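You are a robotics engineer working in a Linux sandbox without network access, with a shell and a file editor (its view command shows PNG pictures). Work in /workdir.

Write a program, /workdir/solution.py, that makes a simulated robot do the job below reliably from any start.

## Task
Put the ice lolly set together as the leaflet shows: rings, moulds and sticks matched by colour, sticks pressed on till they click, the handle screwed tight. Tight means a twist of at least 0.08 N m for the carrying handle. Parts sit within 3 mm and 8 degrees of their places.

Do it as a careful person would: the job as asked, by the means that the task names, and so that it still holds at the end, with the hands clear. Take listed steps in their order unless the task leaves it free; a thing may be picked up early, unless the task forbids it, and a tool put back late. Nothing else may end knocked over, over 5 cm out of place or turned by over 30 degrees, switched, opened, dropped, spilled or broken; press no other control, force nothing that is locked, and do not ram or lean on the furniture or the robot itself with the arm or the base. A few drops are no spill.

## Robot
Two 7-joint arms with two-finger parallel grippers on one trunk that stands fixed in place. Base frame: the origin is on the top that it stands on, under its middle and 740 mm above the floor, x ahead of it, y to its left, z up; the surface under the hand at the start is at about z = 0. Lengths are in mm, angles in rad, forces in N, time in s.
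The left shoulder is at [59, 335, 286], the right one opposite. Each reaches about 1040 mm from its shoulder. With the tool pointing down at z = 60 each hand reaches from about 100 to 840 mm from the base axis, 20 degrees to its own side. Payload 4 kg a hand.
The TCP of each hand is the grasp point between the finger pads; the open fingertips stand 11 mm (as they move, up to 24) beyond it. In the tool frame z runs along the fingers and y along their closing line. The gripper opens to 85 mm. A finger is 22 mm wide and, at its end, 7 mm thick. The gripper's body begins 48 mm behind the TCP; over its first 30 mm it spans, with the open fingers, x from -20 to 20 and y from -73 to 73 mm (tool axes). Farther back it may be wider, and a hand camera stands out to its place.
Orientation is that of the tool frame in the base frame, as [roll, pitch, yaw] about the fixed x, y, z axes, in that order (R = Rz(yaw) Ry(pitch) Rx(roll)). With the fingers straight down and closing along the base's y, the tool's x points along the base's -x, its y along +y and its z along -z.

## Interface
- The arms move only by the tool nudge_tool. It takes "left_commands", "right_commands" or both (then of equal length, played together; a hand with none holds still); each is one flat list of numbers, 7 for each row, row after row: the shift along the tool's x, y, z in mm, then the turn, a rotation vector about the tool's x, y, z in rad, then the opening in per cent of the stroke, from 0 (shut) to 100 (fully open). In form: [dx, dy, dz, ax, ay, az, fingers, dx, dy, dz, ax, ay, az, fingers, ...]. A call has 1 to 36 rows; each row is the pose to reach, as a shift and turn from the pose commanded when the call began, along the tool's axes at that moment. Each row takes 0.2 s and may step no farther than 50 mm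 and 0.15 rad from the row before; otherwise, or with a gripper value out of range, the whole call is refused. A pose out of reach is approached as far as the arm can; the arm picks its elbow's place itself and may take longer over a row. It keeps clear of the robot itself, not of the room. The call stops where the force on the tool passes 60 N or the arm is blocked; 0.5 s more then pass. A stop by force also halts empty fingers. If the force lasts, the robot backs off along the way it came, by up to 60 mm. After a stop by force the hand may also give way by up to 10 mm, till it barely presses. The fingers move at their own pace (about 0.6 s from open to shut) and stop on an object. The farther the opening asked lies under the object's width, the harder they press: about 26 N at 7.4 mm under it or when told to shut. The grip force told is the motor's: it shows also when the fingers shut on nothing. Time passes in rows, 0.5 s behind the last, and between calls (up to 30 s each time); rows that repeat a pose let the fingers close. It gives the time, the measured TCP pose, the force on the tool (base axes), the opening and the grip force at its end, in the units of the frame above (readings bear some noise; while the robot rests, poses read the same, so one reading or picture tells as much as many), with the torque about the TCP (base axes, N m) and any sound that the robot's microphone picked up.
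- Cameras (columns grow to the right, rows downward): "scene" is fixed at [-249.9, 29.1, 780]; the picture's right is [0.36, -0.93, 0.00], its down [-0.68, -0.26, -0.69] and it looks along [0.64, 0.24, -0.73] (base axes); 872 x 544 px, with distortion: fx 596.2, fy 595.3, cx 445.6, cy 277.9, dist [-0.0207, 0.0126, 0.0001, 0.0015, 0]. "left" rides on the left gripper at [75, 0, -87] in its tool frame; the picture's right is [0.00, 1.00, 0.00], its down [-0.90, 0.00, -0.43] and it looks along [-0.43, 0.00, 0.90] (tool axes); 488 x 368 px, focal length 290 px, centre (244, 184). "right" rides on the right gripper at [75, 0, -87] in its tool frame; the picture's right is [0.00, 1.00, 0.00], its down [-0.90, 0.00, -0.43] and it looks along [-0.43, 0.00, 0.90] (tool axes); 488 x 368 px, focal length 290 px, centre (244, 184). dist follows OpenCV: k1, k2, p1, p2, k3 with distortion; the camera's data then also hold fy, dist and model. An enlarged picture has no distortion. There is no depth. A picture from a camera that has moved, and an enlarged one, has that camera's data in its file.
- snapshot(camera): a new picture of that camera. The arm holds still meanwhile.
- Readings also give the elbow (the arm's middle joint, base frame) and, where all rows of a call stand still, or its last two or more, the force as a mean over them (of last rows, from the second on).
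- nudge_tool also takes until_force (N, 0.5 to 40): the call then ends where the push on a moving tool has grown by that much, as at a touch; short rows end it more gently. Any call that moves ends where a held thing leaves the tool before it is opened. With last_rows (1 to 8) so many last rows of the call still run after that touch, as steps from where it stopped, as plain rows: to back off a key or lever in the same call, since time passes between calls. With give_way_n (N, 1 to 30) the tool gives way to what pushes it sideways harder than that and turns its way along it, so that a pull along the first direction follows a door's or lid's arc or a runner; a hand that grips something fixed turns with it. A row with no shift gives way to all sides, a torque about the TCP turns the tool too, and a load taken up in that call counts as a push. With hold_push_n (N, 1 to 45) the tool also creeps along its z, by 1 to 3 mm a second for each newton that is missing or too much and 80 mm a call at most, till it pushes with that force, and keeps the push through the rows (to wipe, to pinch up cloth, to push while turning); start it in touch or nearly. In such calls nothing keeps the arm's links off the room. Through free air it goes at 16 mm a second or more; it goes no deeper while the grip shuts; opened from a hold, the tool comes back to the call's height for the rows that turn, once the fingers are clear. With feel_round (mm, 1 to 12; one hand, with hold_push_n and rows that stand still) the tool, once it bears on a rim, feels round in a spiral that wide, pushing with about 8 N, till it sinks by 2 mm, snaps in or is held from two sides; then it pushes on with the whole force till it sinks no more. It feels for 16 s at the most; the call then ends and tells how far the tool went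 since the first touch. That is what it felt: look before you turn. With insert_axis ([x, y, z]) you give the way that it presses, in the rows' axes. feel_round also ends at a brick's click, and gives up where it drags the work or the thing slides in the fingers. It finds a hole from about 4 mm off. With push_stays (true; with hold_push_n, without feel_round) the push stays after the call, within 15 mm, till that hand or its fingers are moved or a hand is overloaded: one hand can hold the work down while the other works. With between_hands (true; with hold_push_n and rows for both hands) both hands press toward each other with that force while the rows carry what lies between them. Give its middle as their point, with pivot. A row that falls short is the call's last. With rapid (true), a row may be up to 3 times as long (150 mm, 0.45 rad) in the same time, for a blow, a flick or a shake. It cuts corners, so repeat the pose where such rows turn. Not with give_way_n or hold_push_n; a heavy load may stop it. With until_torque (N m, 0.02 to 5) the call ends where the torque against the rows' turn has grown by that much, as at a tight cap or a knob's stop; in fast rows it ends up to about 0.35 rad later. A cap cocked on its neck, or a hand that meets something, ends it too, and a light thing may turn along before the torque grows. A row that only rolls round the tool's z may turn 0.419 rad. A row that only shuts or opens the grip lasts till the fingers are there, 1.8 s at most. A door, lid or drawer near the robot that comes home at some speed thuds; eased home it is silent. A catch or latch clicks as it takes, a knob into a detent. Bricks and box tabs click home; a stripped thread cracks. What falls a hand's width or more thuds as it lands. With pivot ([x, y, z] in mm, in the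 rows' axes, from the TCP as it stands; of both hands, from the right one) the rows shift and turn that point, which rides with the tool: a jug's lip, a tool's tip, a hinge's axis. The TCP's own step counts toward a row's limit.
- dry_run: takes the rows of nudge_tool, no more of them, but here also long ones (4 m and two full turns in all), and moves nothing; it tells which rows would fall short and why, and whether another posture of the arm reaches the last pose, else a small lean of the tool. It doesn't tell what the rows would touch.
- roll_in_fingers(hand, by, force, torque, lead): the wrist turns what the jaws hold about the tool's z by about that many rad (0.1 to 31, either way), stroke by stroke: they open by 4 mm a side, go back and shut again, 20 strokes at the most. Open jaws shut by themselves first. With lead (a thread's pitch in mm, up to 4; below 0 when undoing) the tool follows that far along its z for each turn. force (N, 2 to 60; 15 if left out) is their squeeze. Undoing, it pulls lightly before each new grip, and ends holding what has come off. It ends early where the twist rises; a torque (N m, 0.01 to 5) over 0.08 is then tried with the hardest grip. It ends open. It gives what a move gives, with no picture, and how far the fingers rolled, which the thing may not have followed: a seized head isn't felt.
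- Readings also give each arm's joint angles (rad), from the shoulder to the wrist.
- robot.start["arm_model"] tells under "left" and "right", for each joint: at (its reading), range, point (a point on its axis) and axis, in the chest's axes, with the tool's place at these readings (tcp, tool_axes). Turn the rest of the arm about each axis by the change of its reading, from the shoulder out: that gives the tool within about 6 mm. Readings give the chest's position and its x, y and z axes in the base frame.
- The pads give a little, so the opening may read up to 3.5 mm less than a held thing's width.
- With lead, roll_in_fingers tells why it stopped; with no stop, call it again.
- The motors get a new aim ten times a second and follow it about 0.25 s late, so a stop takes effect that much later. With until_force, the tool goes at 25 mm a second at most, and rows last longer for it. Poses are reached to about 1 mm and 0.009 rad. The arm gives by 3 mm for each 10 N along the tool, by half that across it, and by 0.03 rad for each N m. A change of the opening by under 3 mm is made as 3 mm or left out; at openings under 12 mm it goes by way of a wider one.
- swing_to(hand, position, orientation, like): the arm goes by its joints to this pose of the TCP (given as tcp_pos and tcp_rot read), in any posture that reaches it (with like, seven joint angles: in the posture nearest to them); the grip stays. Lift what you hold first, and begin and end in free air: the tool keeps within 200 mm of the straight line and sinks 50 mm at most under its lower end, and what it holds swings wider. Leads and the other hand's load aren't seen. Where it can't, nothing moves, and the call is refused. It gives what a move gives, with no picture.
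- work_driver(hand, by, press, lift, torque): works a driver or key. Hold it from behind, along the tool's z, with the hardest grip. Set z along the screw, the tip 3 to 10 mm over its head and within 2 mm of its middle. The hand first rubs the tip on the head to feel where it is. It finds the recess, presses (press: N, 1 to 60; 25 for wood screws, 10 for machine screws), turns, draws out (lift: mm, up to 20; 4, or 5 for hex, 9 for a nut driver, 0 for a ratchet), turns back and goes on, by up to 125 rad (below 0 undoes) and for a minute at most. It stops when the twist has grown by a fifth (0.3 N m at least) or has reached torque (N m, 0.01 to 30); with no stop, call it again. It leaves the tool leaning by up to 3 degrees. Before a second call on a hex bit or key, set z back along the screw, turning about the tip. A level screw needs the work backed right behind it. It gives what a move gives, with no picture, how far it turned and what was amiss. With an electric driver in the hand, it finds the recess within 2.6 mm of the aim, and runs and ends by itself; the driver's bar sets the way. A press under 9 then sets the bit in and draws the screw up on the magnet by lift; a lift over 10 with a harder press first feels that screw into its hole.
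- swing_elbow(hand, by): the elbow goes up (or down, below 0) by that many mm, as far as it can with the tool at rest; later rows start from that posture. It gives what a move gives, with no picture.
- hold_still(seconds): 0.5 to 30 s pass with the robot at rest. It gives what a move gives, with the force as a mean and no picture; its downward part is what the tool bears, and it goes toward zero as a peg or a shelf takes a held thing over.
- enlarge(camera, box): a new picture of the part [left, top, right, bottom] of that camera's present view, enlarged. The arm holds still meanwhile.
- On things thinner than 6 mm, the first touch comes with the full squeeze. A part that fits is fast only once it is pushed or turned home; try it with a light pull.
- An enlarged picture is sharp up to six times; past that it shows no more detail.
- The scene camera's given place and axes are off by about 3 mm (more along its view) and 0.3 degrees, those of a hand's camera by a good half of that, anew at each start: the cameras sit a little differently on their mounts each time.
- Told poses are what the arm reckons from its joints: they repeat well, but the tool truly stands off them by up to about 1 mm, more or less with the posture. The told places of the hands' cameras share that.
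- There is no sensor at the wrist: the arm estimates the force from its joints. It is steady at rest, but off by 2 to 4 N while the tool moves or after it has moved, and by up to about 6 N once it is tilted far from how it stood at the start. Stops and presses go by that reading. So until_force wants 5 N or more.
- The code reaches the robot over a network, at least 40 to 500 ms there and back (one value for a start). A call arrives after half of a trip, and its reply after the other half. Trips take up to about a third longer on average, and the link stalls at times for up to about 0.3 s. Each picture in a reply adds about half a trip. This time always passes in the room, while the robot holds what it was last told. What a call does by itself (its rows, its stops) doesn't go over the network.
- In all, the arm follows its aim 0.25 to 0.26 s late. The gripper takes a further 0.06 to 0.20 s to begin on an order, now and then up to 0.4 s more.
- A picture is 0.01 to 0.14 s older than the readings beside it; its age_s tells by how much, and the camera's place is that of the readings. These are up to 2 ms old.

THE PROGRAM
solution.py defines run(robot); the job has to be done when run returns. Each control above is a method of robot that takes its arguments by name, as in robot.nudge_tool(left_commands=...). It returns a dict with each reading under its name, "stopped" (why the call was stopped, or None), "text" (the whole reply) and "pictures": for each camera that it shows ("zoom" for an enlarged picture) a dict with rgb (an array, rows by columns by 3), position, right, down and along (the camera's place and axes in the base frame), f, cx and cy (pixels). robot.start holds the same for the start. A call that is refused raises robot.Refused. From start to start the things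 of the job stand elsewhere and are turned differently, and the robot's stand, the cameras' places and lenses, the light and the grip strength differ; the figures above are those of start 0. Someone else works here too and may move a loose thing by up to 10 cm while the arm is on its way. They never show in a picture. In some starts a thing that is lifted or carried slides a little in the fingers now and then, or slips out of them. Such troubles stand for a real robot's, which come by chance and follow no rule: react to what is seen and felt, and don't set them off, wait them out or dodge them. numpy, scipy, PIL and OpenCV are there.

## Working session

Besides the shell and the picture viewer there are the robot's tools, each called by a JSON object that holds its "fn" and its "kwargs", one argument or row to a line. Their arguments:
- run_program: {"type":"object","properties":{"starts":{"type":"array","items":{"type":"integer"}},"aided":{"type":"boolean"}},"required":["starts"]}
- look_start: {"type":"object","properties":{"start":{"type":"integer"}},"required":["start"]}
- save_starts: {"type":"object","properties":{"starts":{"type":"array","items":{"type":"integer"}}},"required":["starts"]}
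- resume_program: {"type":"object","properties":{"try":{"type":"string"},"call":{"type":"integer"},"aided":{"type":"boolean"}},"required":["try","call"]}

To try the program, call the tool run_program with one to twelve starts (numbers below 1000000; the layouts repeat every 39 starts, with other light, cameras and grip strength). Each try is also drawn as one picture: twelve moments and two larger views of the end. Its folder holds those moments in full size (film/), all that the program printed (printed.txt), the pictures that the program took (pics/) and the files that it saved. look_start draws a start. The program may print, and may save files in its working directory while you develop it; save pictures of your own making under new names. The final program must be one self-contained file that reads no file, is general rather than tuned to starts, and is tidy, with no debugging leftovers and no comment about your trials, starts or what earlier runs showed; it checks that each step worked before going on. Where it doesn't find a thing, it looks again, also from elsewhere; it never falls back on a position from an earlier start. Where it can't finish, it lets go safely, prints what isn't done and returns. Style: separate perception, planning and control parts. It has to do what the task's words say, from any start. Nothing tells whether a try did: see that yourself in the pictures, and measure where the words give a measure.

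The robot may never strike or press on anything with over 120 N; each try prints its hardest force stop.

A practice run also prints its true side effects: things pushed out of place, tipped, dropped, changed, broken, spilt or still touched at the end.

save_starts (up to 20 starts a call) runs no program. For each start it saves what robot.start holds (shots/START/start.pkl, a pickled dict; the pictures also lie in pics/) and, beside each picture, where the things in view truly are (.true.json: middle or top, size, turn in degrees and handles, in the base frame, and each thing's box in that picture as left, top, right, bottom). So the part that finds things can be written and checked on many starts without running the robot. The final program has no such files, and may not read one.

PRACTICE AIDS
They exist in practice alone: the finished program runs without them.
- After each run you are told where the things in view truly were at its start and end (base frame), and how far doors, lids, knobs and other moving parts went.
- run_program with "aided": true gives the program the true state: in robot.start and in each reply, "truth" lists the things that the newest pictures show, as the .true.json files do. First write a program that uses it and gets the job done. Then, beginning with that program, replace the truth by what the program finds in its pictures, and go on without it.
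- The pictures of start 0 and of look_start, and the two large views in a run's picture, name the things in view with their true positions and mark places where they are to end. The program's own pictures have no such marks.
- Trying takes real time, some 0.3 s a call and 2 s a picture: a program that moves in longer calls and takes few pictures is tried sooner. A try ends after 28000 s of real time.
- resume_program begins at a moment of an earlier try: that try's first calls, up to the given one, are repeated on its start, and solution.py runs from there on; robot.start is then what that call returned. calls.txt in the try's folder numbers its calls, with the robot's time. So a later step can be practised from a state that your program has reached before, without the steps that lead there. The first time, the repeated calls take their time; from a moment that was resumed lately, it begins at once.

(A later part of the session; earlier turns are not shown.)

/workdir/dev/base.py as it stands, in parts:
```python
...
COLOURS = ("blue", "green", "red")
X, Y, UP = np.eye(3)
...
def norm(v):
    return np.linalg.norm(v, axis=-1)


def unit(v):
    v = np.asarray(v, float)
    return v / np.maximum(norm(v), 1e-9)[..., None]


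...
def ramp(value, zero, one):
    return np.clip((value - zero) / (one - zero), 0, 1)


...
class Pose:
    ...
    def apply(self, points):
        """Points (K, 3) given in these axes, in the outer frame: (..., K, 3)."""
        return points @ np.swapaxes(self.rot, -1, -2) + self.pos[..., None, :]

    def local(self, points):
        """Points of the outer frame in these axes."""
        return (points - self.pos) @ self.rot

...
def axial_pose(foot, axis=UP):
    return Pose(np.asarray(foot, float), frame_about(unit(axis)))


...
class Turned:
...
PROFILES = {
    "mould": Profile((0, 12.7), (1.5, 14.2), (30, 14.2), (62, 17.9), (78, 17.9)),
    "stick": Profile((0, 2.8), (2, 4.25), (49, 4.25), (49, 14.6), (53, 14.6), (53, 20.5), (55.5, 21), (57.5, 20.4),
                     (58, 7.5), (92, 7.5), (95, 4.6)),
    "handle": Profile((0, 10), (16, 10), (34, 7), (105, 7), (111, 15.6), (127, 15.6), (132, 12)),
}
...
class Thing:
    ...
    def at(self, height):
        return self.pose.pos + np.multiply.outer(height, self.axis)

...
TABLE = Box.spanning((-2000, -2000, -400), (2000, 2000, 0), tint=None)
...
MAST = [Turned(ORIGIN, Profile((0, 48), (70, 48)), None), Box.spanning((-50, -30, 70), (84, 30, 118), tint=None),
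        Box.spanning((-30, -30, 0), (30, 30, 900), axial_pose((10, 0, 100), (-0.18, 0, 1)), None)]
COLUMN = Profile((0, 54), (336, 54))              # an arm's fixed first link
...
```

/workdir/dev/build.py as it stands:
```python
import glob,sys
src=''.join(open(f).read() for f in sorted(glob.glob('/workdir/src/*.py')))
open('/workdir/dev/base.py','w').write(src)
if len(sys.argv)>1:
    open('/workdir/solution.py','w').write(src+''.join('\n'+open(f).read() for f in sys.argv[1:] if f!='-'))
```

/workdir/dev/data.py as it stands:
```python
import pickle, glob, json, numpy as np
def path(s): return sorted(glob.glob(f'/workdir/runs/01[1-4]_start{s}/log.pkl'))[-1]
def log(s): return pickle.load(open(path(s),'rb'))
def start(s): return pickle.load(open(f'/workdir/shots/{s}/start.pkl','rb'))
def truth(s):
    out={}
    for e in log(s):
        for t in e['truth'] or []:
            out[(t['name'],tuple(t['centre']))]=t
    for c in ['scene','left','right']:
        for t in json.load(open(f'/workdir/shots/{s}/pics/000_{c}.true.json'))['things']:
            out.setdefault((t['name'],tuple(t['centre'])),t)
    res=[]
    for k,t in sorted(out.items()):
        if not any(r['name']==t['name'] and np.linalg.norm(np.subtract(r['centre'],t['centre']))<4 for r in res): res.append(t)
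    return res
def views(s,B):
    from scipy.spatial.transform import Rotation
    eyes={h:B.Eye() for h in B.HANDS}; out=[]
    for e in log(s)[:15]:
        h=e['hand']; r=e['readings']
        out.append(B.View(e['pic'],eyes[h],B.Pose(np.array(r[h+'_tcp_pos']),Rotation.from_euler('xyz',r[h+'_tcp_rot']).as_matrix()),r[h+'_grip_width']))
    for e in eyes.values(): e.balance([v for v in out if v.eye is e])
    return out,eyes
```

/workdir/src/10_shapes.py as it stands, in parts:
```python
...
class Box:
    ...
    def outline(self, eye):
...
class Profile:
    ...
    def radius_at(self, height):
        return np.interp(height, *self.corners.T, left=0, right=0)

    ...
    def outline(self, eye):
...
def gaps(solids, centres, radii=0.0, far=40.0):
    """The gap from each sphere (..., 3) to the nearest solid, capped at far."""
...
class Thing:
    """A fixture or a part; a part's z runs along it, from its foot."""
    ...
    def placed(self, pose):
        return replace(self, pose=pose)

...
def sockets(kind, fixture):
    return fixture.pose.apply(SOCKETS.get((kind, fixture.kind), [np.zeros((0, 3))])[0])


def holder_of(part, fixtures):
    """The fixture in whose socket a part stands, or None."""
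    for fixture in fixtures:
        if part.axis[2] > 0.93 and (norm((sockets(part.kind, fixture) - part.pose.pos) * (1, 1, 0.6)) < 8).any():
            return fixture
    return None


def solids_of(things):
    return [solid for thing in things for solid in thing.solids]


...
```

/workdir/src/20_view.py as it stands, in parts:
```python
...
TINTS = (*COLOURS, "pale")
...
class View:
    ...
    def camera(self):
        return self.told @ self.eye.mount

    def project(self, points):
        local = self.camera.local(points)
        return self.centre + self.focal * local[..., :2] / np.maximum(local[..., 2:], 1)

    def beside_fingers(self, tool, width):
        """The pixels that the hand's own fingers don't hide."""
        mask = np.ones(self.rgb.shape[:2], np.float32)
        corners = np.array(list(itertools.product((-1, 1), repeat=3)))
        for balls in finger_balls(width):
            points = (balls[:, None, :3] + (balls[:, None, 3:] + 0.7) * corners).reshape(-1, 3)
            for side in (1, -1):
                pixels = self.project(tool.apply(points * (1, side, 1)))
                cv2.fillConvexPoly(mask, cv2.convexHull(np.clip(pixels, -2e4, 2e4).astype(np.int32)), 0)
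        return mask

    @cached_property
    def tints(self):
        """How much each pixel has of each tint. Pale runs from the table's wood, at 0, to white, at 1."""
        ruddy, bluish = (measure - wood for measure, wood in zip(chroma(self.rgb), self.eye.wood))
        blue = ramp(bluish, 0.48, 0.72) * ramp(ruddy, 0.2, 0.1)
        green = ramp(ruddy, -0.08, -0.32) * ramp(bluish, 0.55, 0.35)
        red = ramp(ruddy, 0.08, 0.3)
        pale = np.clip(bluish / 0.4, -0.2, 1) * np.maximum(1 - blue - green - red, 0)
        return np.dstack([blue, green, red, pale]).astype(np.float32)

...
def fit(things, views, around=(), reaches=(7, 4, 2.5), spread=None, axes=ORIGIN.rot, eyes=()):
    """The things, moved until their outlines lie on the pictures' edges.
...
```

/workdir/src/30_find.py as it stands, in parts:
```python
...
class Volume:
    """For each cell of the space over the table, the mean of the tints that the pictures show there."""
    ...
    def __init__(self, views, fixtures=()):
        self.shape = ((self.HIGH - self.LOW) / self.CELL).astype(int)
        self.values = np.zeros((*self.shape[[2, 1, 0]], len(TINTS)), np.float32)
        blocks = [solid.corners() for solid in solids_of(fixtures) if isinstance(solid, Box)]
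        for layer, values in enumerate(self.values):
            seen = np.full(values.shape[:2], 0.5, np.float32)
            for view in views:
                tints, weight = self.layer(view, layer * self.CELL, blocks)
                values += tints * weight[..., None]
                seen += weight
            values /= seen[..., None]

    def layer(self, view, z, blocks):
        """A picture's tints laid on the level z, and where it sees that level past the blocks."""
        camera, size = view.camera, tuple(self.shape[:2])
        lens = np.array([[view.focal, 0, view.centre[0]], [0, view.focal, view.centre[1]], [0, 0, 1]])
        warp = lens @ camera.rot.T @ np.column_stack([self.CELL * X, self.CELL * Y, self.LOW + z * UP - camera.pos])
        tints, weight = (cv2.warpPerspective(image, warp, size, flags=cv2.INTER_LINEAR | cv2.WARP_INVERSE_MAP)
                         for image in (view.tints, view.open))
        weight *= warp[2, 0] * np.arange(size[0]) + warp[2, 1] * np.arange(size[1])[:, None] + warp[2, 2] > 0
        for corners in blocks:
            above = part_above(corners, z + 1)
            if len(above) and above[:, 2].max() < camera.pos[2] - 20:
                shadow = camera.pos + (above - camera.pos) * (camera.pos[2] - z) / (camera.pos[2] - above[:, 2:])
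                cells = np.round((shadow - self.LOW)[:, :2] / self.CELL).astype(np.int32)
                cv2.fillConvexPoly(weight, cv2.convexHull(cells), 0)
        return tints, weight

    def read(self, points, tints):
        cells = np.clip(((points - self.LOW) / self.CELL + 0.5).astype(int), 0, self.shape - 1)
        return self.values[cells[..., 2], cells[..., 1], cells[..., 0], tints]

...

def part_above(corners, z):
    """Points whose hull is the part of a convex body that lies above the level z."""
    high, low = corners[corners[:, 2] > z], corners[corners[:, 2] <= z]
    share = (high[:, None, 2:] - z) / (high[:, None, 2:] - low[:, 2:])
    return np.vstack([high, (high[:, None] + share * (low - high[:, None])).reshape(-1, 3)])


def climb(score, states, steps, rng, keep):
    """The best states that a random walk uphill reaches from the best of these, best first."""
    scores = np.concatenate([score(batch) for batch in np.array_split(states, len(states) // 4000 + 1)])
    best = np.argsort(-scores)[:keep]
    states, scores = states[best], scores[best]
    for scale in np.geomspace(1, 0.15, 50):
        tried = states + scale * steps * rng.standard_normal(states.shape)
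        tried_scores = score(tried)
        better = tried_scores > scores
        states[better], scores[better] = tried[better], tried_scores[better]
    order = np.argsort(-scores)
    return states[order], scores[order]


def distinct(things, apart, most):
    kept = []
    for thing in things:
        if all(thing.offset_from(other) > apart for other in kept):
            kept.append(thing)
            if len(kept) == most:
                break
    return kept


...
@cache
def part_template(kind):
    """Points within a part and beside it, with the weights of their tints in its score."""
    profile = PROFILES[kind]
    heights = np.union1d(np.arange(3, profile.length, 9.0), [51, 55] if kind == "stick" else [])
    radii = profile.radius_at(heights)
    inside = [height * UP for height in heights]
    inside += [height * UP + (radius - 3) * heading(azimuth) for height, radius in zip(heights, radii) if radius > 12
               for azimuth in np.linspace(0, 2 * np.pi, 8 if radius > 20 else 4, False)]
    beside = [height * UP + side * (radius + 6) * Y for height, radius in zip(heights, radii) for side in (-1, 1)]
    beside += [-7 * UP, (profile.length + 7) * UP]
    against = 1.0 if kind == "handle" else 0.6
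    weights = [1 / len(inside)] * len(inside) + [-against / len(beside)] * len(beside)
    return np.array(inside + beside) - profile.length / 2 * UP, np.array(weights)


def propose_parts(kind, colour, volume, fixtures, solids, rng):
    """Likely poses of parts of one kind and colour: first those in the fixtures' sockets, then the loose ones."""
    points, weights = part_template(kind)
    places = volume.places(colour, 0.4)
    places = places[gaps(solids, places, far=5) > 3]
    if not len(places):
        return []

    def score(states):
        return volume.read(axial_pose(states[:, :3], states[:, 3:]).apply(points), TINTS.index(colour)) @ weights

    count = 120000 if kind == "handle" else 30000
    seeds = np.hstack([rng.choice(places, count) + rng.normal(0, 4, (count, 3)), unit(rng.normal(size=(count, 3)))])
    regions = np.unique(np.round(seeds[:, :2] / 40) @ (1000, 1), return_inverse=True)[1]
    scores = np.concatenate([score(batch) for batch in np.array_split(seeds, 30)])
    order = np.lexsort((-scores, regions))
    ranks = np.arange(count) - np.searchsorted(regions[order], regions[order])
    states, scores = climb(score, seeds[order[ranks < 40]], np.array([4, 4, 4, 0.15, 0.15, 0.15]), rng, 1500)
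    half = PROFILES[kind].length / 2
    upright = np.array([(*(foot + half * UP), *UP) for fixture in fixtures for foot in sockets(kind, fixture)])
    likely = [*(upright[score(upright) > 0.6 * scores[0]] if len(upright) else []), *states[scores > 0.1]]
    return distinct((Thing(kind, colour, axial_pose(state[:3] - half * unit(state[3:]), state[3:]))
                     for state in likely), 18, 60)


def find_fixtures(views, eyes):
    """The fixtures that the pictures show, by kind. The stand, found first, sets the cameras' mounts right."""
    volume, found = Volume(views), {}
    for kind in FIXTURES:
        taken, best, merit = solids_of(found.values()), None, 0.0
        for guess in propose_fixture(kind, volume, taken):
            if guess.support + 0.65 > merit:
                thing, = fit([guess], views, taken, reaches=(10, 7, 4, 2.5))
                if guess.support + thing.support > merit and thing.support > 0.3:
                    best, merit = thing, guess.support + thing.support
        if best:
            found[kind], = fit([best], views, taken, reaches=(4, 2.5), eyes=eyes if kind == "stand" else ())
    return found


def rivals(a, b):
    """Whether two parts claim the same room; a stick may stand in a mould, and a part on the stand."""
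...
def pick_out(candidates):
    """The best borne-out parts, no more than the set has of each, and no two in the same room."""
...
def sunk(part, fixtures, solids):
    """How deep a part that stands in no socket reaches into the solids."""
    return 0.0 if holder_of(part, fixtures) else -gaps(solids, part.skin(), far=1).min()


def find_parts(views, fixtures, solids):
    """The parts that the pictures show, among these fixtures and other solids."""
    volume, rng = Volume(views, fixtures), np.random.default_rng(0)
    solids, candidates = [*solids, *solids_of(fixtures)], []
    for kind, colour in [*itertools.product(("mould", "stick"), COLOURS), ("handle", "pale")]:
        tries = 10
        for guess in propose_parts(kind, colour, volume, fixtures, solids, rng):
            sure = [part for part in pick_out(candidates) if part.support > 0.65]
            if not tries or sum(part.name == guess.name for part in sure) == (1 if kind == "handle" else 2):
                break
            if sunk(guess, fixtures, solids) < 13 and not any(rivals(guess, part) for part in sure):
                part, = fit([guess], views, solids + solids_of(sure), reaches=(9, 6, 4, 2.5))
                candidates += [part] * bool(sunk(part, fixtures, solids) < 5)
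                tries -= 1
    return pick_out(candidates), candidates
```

View /workdir/v/m.png

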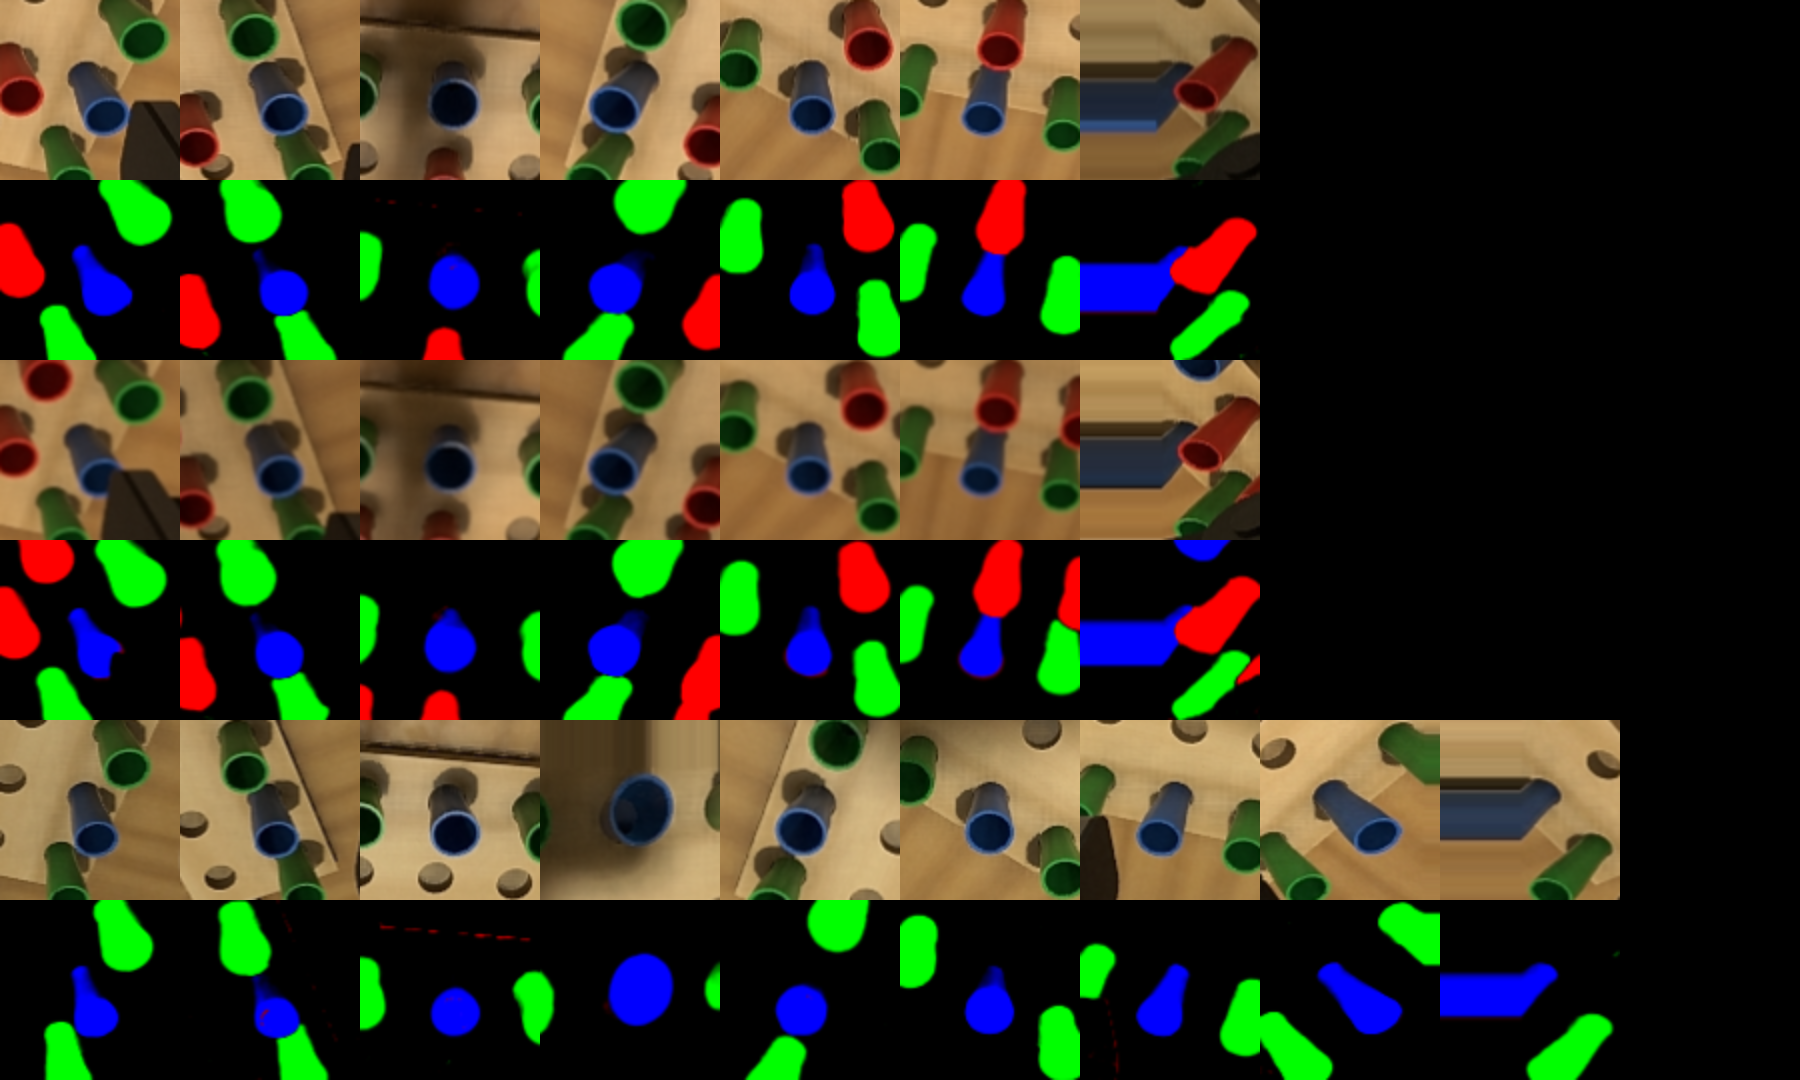

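```bash
cd /workdir && python3 - <<'E'
s=open('src/20_view.py').read()
s=s.replace('''        blue = ramp(bluish, 0.48, 0.72) * ramp(ruddy, 0.2, 0.1)
''','''        light = np.log(cv2.GaussianBlur(self.rgb[..., 1], (0, 0), 0.7) + 6)
        dark = np.clip(np.median(light[:len(light) * 3 // 5]) - light, 0, 0.8)
        blue = ramp(bluish + 0.3 * dark, 0.44, 0.66) * ramp(ruddy, 0.2, 0.1)      # its flanks mirror the wood
''')
open('src/20_view.py','w').write(s)
s=open('src/30_find.py').read()
a=s.index('def climb('); b=s.index('def distinct(')
s=s[:a]+s[b:]
a=s.index('@cache\ndef part_template'); b=s.index('def find_fixtures(')
s=s[:a]+'''@cache
def part_template(kind):
    """Points about a part's middle, for each of its slices: five within it, then one on either side."""
    profile = PROFILES[kind]
    heights = np.array([*np.linspace(4, profile.length - 4, 9), *([54, 55, 56] if kind == "stick" else [])])
    radii = profile.radius_at(heights)[:, None, None]
    within, beside = np.array([0 * X, X, -X, Y, -Y]) * (radii - 4), np.array([Y, -Y]) * (radii + 6)
    return np.concatenate([within, beside], 1) + (heights[:, None, None] - profile.length / 2) * UP


def best_of_each_region(states, scores, count):
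    regions = np.round(states[:, :2] / 40) @ (1000, 1)
    order = np.lexsort((-scores, regions))
    chosen = order[np.arange(len(order)) - np.searchsorted(regions[order], regions[order]) < count]
    chosen = chosen[np.argsort(-scores[chosen])[:1500]]
    return states[chosen], scores[chosen]


def propose_parts(kind, colour, volume, fixtures, solids, rng):
    """Likely poses of parts of one kind and colour: first those in the fixtures' sockets, then the loose ones.

    Random poses (middle and axis) walk uphill, towards having the tint within them and not beside them."""
    template, half = part_template(kind), PROFILES[kind].length / 2
    places = volume.places(colour, 0.4)
    places = places[(gaps(solids, places, far=9) > (8 if colour == "pale" else 2)) & (places[:, 2] < 130)]
    if not len(places):
        return []

    def score(states):
        points = axial_pose(states[:, :3], states[:, 3:]).apply(template.reshape(-1, 3))
        tints = volume.read(points, TINTS.index(colour)).reshape(len(states), -1, 7)
        return (tints[..., :5].mean(-1) - (1.0 if colour == "pale" else 0.5) * tints[..., 5:].max(-1)).mean(-1)

    count = 80000 if colour == "pale" else 16000
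    states = np.hstack([rng.choice(places, count) + rng.normal(0, 4, (count, 3)), unit(rng.normal(size=(count, 3)))])
    states, scores = best_of_each_region(states, np.concatenate([*map(score, np.split(states, 16))]), 25)
    for step in np.geomspace(5, 0.7, 50):
        tried = states + step * np.array([1, 1, 1, 0.04, 0.04, 0.04]) * rng.standard_normal(states.shape)
        tried_scores = score(tried)
        better = tried_scores > scores
        states[better], scores[better] = tried[better], tried_scores[better]
    states, scores = best_of_each_region(states, scores, 8)
    upright = np.array([(*(foot + half * UP), *UP) for fixture in fixtures for foot in sockets(kind, fixture)])
    likely = [*(upright[score(upright) > 0.4 * scores[0]] if len(upright) else []), *states[scores > 0.25 * scores[0]]]
    return distinct((Thing(kind, colour, axial_pose(state[:3] - half * unit(state[3:]), state[3:]))
                     for state in likely), 18, 50)


'''+s[b:]
s=s[:s.index('def find_parts(')]+'''def flipped(part):
    """The part turned end for end; a stick's disc stays where it is."""
    return part.placed(axial_pose(part.at(111 if part.kind == "stick" else part.length), -part.axis))


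def find_parts(views, fixtures, solids):
    """The parts that the pictures show, among these fixtures and other solids."""
    volume, rng = Volume(views, fixtures), np.random.default_rng(0)
    solids, candidates = [*solids, *solids_of(fixtures)], []
    for colour, kind in [*itertools.product(COLOURS[::-1], ("mould", "stick")), ("pale", "handle")]:
        tries = 12
        for guess in propose_parts(kind, colour, volume, fixtures, solids, rng):
            sure = [part for part in pick_out(candidates) if part.support > 0.65]
            if not tries or sum(part.name == guess.name for part in sure) == (1 if kind == "handle" else 2):
                break
            if sunk(guess, fixtures, solids) > 13 or any(rivals(guess, part) for part in sure):
                continue
            tries -= 1
            fitted = fit([guess], views, solids + solids_of(sure), reaches=(9, 6, 4, 2.5))
            if fitted[0].support > 0.3 and not holder_of(fitted[0], fixtures):
                fitted += fit([flipped(fitted[0])], views, solids + solids_of(sure), reaches=(9, 6, 4, 2.5))
            candidates += [part for part in fitted if sunk(part, fixtures, solids) < 4.5]
    return pick_out(candidates), candidates
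'''
open('src/30_find.py','w').write(s)
E
python3 dev/build.py; export OMP_NUM_THREADS=1 OPENBLAS_NUM_THREADS=1; (python3 dev/t6.py 1 4 5 11 13 15 21 > v/a.txt &  python3 dev/t6.py 19 20 25 30 31 33 35 > v/b.txt; wait); sort -n v/a.txt v/b.txt
```

```text
1 30s 1 1 1 1 | 13/17 e0.9 min0.85 false0.73
4 38s 1 1 1 1 | 12/12 e2.0 min0.84 false0.00 ('carrying handle', [185.0, 21.0, 22.0], 87)
5 35s 2 2 1 2 | 12/17 e2.4 min0.83 false0.61 ('carrying handle', [84.0, 56.0, 74.0], 0)
11 30s 1 1 1 1 | 13/17 e1.9 min0.81 false0.60
13 35s 1 3 1 1 | 12/15 e2.0 min0.84 false0.53 ('carrying handle', [187.0, 46.0, 21.0], 87)
15 31s 1 1 1 1 | 13/21 e1.4 min0.85 false0.63
19 35s 2 2 2 2 | 13/15 e1.9 min0.65 false0.62 handle[692. 335.   9.] e535 s0.65 ('carrying handle', [190.0, 149.0, 17.0], 91)
20 38s 1 1 1 1 | 13/15 e1.7 min0.47 false0.58 handle[502. 150.  16.] e409 s0.47 ('carrying handle', [107.0, 46.0, 22.0], 87)
21 26s 1 4 1 1 | 13/17 e1.9 min0.67 false0.67 handle[698. 247.   9.] e525 s0.67 ('carrying handle', [210.0, 51.0, 18.0], 83)
25 38s 1 3 1 2 | 12/15 e1.6 min0.86 false0.67 ('carrying handle', [123.0, 84.0, 21.0], 87)
30 35s 1 0 0 0 | 13/18 e1.1 min0.87 false0.51
31 33s 1 2 1 1 | 12/15 e1.7 min0.85 false0.56 ('carrying handle', [155.0, 56.0, 74.0], 0)
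33 25s 1 1 1 1 | 13/17 e1.6 min0.87 false0.53
35 36s 0 2 2 1 | 12/17 e1.9 min0.81 false0.65 ('carrying handle', [137.0, 108.0, 22.0], 87)
```

```bash
cd /workdir && cat > dev/t9.py <<'E'
import sys,time,pickle; sys.path.insert(0,'dev')
import data,cv2,numpy as np, base as B
from base import *
np.set_printoptions(precision=0,suppress=True,linewidth=200)
robot=[TABLE,*MAST]+[Turned(axial_pose((59,y,0)),COLUMN,None) for y in (335,-335)]
ims=[]
for s in map(int,sys.argv[1:]):
    views,eyes=data.views(s,B); th,m=pickle.load(open(f'v/world{s}.pkl','rb'))
    for e,x in zip(eyes.values(),m): e.mount=x
    fx=th[:4]; vol=Volume(views,fx); solids=robot+solids_of(fx)
    t=[t for t in data.truth(s) if 'handle' in t['name']][0]
    P=propose_parts('handle','pale',vol,fx,solids,np.random.default_rng(0))
    print(s,t['centre'],len(P),[(i,p.middle,round(sunk(p,fx,solids))) for i,p in enumerate(P) if i<6 or norm(p.middle-t['centre'])<25])
    ims.append(cv2.resize(vol.values[int(t['centre'][2]/4+.5),...,3].clip(0,1)*255,None,fx=2,fy=2))
cv2.imwrite('v/m.png',np.hstack(ims).astype('u1'))
E
python3 dev/t9.py 4 5 21 35
```

```text
4 [185.0, 21.0, 22.0] 50 [(0, array([462., 143.,  16.]), 2), (1, array([451., 132.,  17.]), 2), (2, array([508., 186.,  13.]), 2), (3, array([558., 234.,  12.]), 7), (4, array([187.,  19.,  27.]), 0), (5, array([543., 221.,  13.]), 7), (18, array([190.,   1.,  32.]), -1), (20, array([187.,  16.,  27.]), 4), (23, array([188.,  11.,  29.]), 12), (24, array([186.,   7.,  28.]), 7), (27, array([189.,  30.,  35.]), 10), (38, array([187.,  43.,  29.]), 17)]
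5 [84.0, 56.0, 74.0] 50 [(0, array([535., 229.,  13.]), 2), (1, array([521., 216.,  14.]), 6), (2, array([505., 200.,  11.]), 12), (3, array([528., 224.,  17.]), 2), (4, array([492., 188.,  19.]), 2), (5, array([464., 159.,  12.]), 10)]
21 [210.0, 51.0, 18.0] 50 [(0, array([692., 250.,  16.]), 2), (1, array([695., 251.,  10.]), 6), (2, array([595., 153.,  16.]), 2), (3, array([680., 239.,  17.]), 2), (4, array([632., 191.,  18.]), 2), (5, array([652., 209.,  12.]), 3), (8, array([210.,  53.,  16.]), 6), (14, array([221.,  65.,  28.]), 4), (15, array([203.,  36.,  23.]), 8), (16, array([205.,  42.,  25.]), 21), (18, array([217.,  62.,  20.]), 4), (21, array([204.,  40.,  15.]), 4), (22, array([218.,  56.,  36.]), 3), (23, array([214.,  56.,  18.]), 36), (24, array([200.,  40.,   8.]), 10), (32, array([217.,  63.,  22.]), 10)]
35 [137.0, 108.0, 22.0] 50 [(0, array([491., 111.,  13.]), 5), (1, array([463.,  85.,  18.]), 2), (2, array([536., 159.,  10.]), 7), (3, array([465.,  87.,  19.]), 2), (4, array([517., 139.,  18.]), 2), (5, array([503., 127.,  16.]), 2), (15, array([132., 111.,  21.]), 1), (20, array([133., 110.,  27.]), 4), (22, array([137., 111.,  32.]), -1), (26, array([141., 106.,  36.]), 3), (34, array([140., 105.,  27.]), 8), (38, array([146.,  97.,  27.]), 12)]
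```

View /workdir/v/m.png

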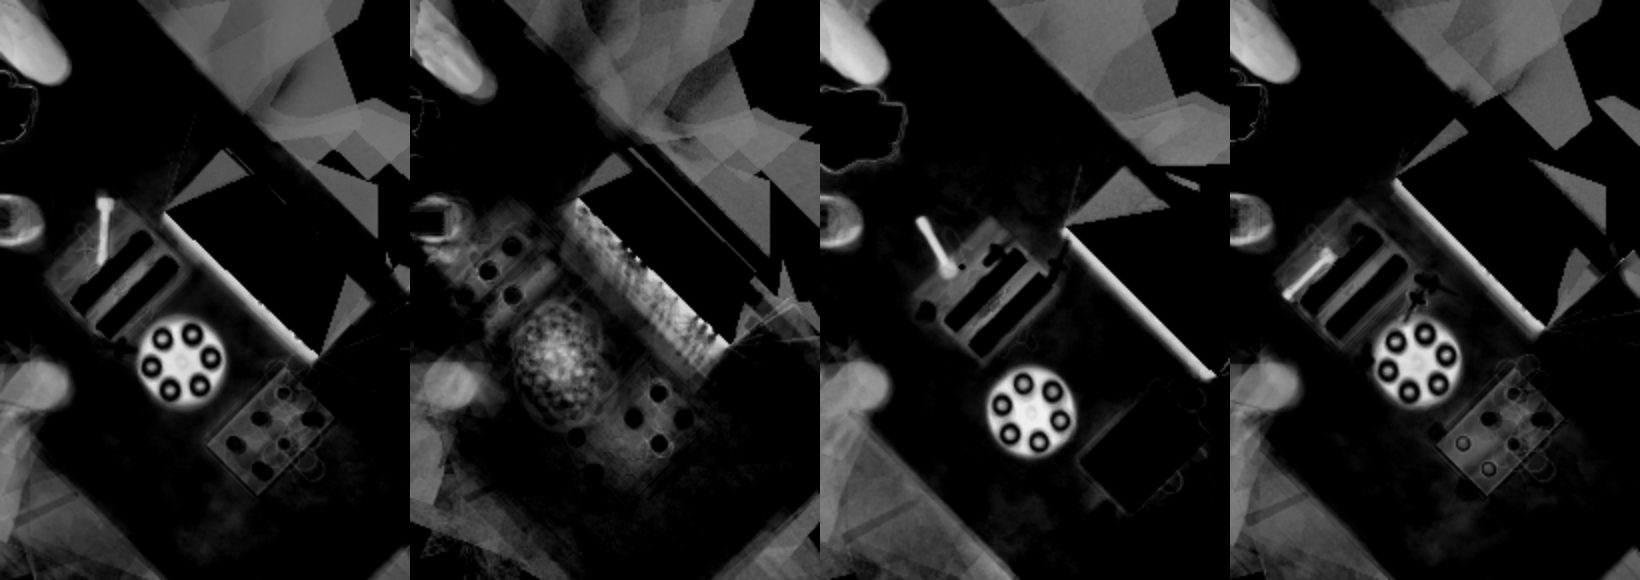

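```bash
cd /workdir && python3 - <<'E'
s=open('src/30_find.py').read()
s=s.replace('''        for layer, values in enumerate(self.values):
            seen = np.full(values.shape[:2], 0.5, np.float32)
            for view in views:
                tints, weight = self.layer(view, layer * self.CELL, blocks)
''','''        images = [without_white(view, fixtures) for view in views]
        for layer, values in enumerate(self.values):
            seen = np.full(values.shape[:2], 0.5, np.float32)
            for view, image in zip(views, images):
                tints, weight = self.layer(view, image, layer * self.CELL, blocks)
''')
s=s.replace("def layer(self, view, z, blocks):","def layer(self, view, image, z, blocks):")
s=s.replace('''(cv2.warpPerspective(image, warp, size, flags=cv2.INTER_LINEAR | cv2.WARP_INVERSE_MAP)
                         for image in (view.tints, view.open))''','''(cv2.warpPerspective(source, warp, size, flags=cv2.INTER_LINEAR | cv2.WARP_INVERSE_MAP)
                         for source in (image, view.open))''')
s=s.replace('''def part_above(''','''def without_white(view, fixtures):
    """A picture's tints, less the white of the leaflet and the stand."""
    keep = np.ones(view.open.shape, np.float32)
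    for fixture in fixtures:
        if fixture.kind in ("leaflet", "stand"):
            points = fixture.solids[0].outline(view.camera.pos)[0]
            view.blank(keep, points[view.camera.local(points)[:, 2] > 20])
    return np.dstack([view.tints[..., :-1], view.tints[..., -1] * cv2.erode(keep, np.ones((5, 5)))])


def part_above(''')
s=s.replace("upright[score(upright) > 0.4 * scores[0]]","upright[(score(upright) > 0.2) | (kind == \"handle\")]")
open('src/30_find.py','w').write(s)
s=open('src/20_view.py').read()
s=s.replace('''                pixels = self.project(tool.apply(points * (1, side, 1)))
                cv2.fillConvexPoly(mask, cv2.convexHull(np.clip(pixels, -2e4, 2e4).astype(np.int32)), 0)
        return mask
''','''                self.blank(mask, tool.apply(points * (1, side, 1)))
        return mask

    def blank(self, mask, points):
        """Sets the mask to 0 where the hull of these points is."""
        if len(points):
            cv2.fillConvexPoly(mask, cv2.convexHull(np.clip(self.project(points), -2e4, 2e4).astype(np.int32)), 0)
''')
open('src/20_view.py','w').write(s)
s=open('dev/t9.py').read()
s=s[:s.index("    print(s,t['centre']")]+'''    for i,p in enumerate(P):
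        if i<3 or norm(p.middle-t['centre'])<9:
            f,=fit([p],views,solids,reaches=(9,6,4,2.5)); print(s,i,t['centre'],p.middle,f.middle,round(f.support,2),[round(sunk(f,fx,[x]),1) for x in solids if sunk(f,fx,[x])>0])
'''
open('dev/t9.py','w').write(s)
E
python3 dev/build.py; python3 dev/t9.py 4 5 21 35 13
```

```text
4 0 [185.0, 21.0, 22.0] [341. 283.  96.] [339. 283.  95.] 0.16 []
4 1 [185.0, 21.0, 22.0] [156.  56.  74.] [155.  60.  75.] 0.11 [np.float64(0.3), np.float64(1.6)]
4 2 [185.0, 21.0, 22.0] [185.  17.  25.] [186.  20.  22.] 0.88 []
4 5 [185.0, 21.0, 22.0] [186.  16.  26.] [186.  20.  22.] 0.71 [np.float64(3.6)]
4 9 [185.0, 21.0, 22.0] [186.  22.  30.] [186.  20.  22.] 0.87 []
5 0 [84.0, 56.0, 74.0] [267. 287.  95.] [264. 288.  95.] 0.16 []
5 1 [84.0, 56.0, 74.0] [85. 56. 74.] [85. 55. 75.] 0.53 []
5 2 [84.0, 56.0, 74.0] [ 35. -42.  72.] [ 28. -37.  66.] 0.44 [np.float64(25.1), np.float64(2.5)]
21 0 [210.0, 51.0, 18.0] [401. 384.  96.] [403. 385.  96.] 0.17 []
21 1 [210.0, 51.0, 18.0] [262.  92.  75.] [256.  91.  76.] 0.17 [np.float64(1.0)]
21 2 [210.0, 51.0, 18.0] [213.  50.  27.] [211.  52.  19.] 0.93 []
21 3 [210.0, 51.0, 18.0] [208.  48.  23.] [211.  53.  19.] 0.67 [np.float64(4.8)]
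21 4 [210.0, 51.0, 18.0] [208.  47.  18.] [211.  52.  19.] 0.93 []
35 0 [137.0, 108.0, 22.0] [352. 284.  96.] [352. 282.  96.] 0.15 []
35 1 [137.0, 108.0, 22.0] [155.  55.  74.] [156.  59.  71.] 0.14 [np.float64(3.1), np.float64(1.2)]
35 2 [137.0, 108.0, 22.0] [128. 115.  28.] [136. 107.  20.] 0.64 [np.float64(2.5)]
35 6 [137.0, 108.0, 22.0] [138. 106.  28.] [135. 107.  22.] 0.57 [np.float64(4.9), np.float64(3.8)]
13 0 [187.0, 46.0, 21.0] [353. 303.  96.] [355. 303.  96.] 0.14 []
13 1 [187.0, 46.0, 21.0] [157.  56.  74.] [162.  60.  80.] 0.15 []
13 2 [187.0, 46.0, 21.0] [27. 39. 78.] [36. 37. 86.] 0.37 [np.float64(18.6), np.float64(8.3)]
13 5 [187.0, 46.0, 21.0] [190.  43.  22.] [189.  46.  22.] 0.64 []
13 14 [187.0, 46.0, 21.0] [183.  54.  20.] [188.  47.  22.] 0.53 [np.float64(1.8), np.float64(3.4)]
```

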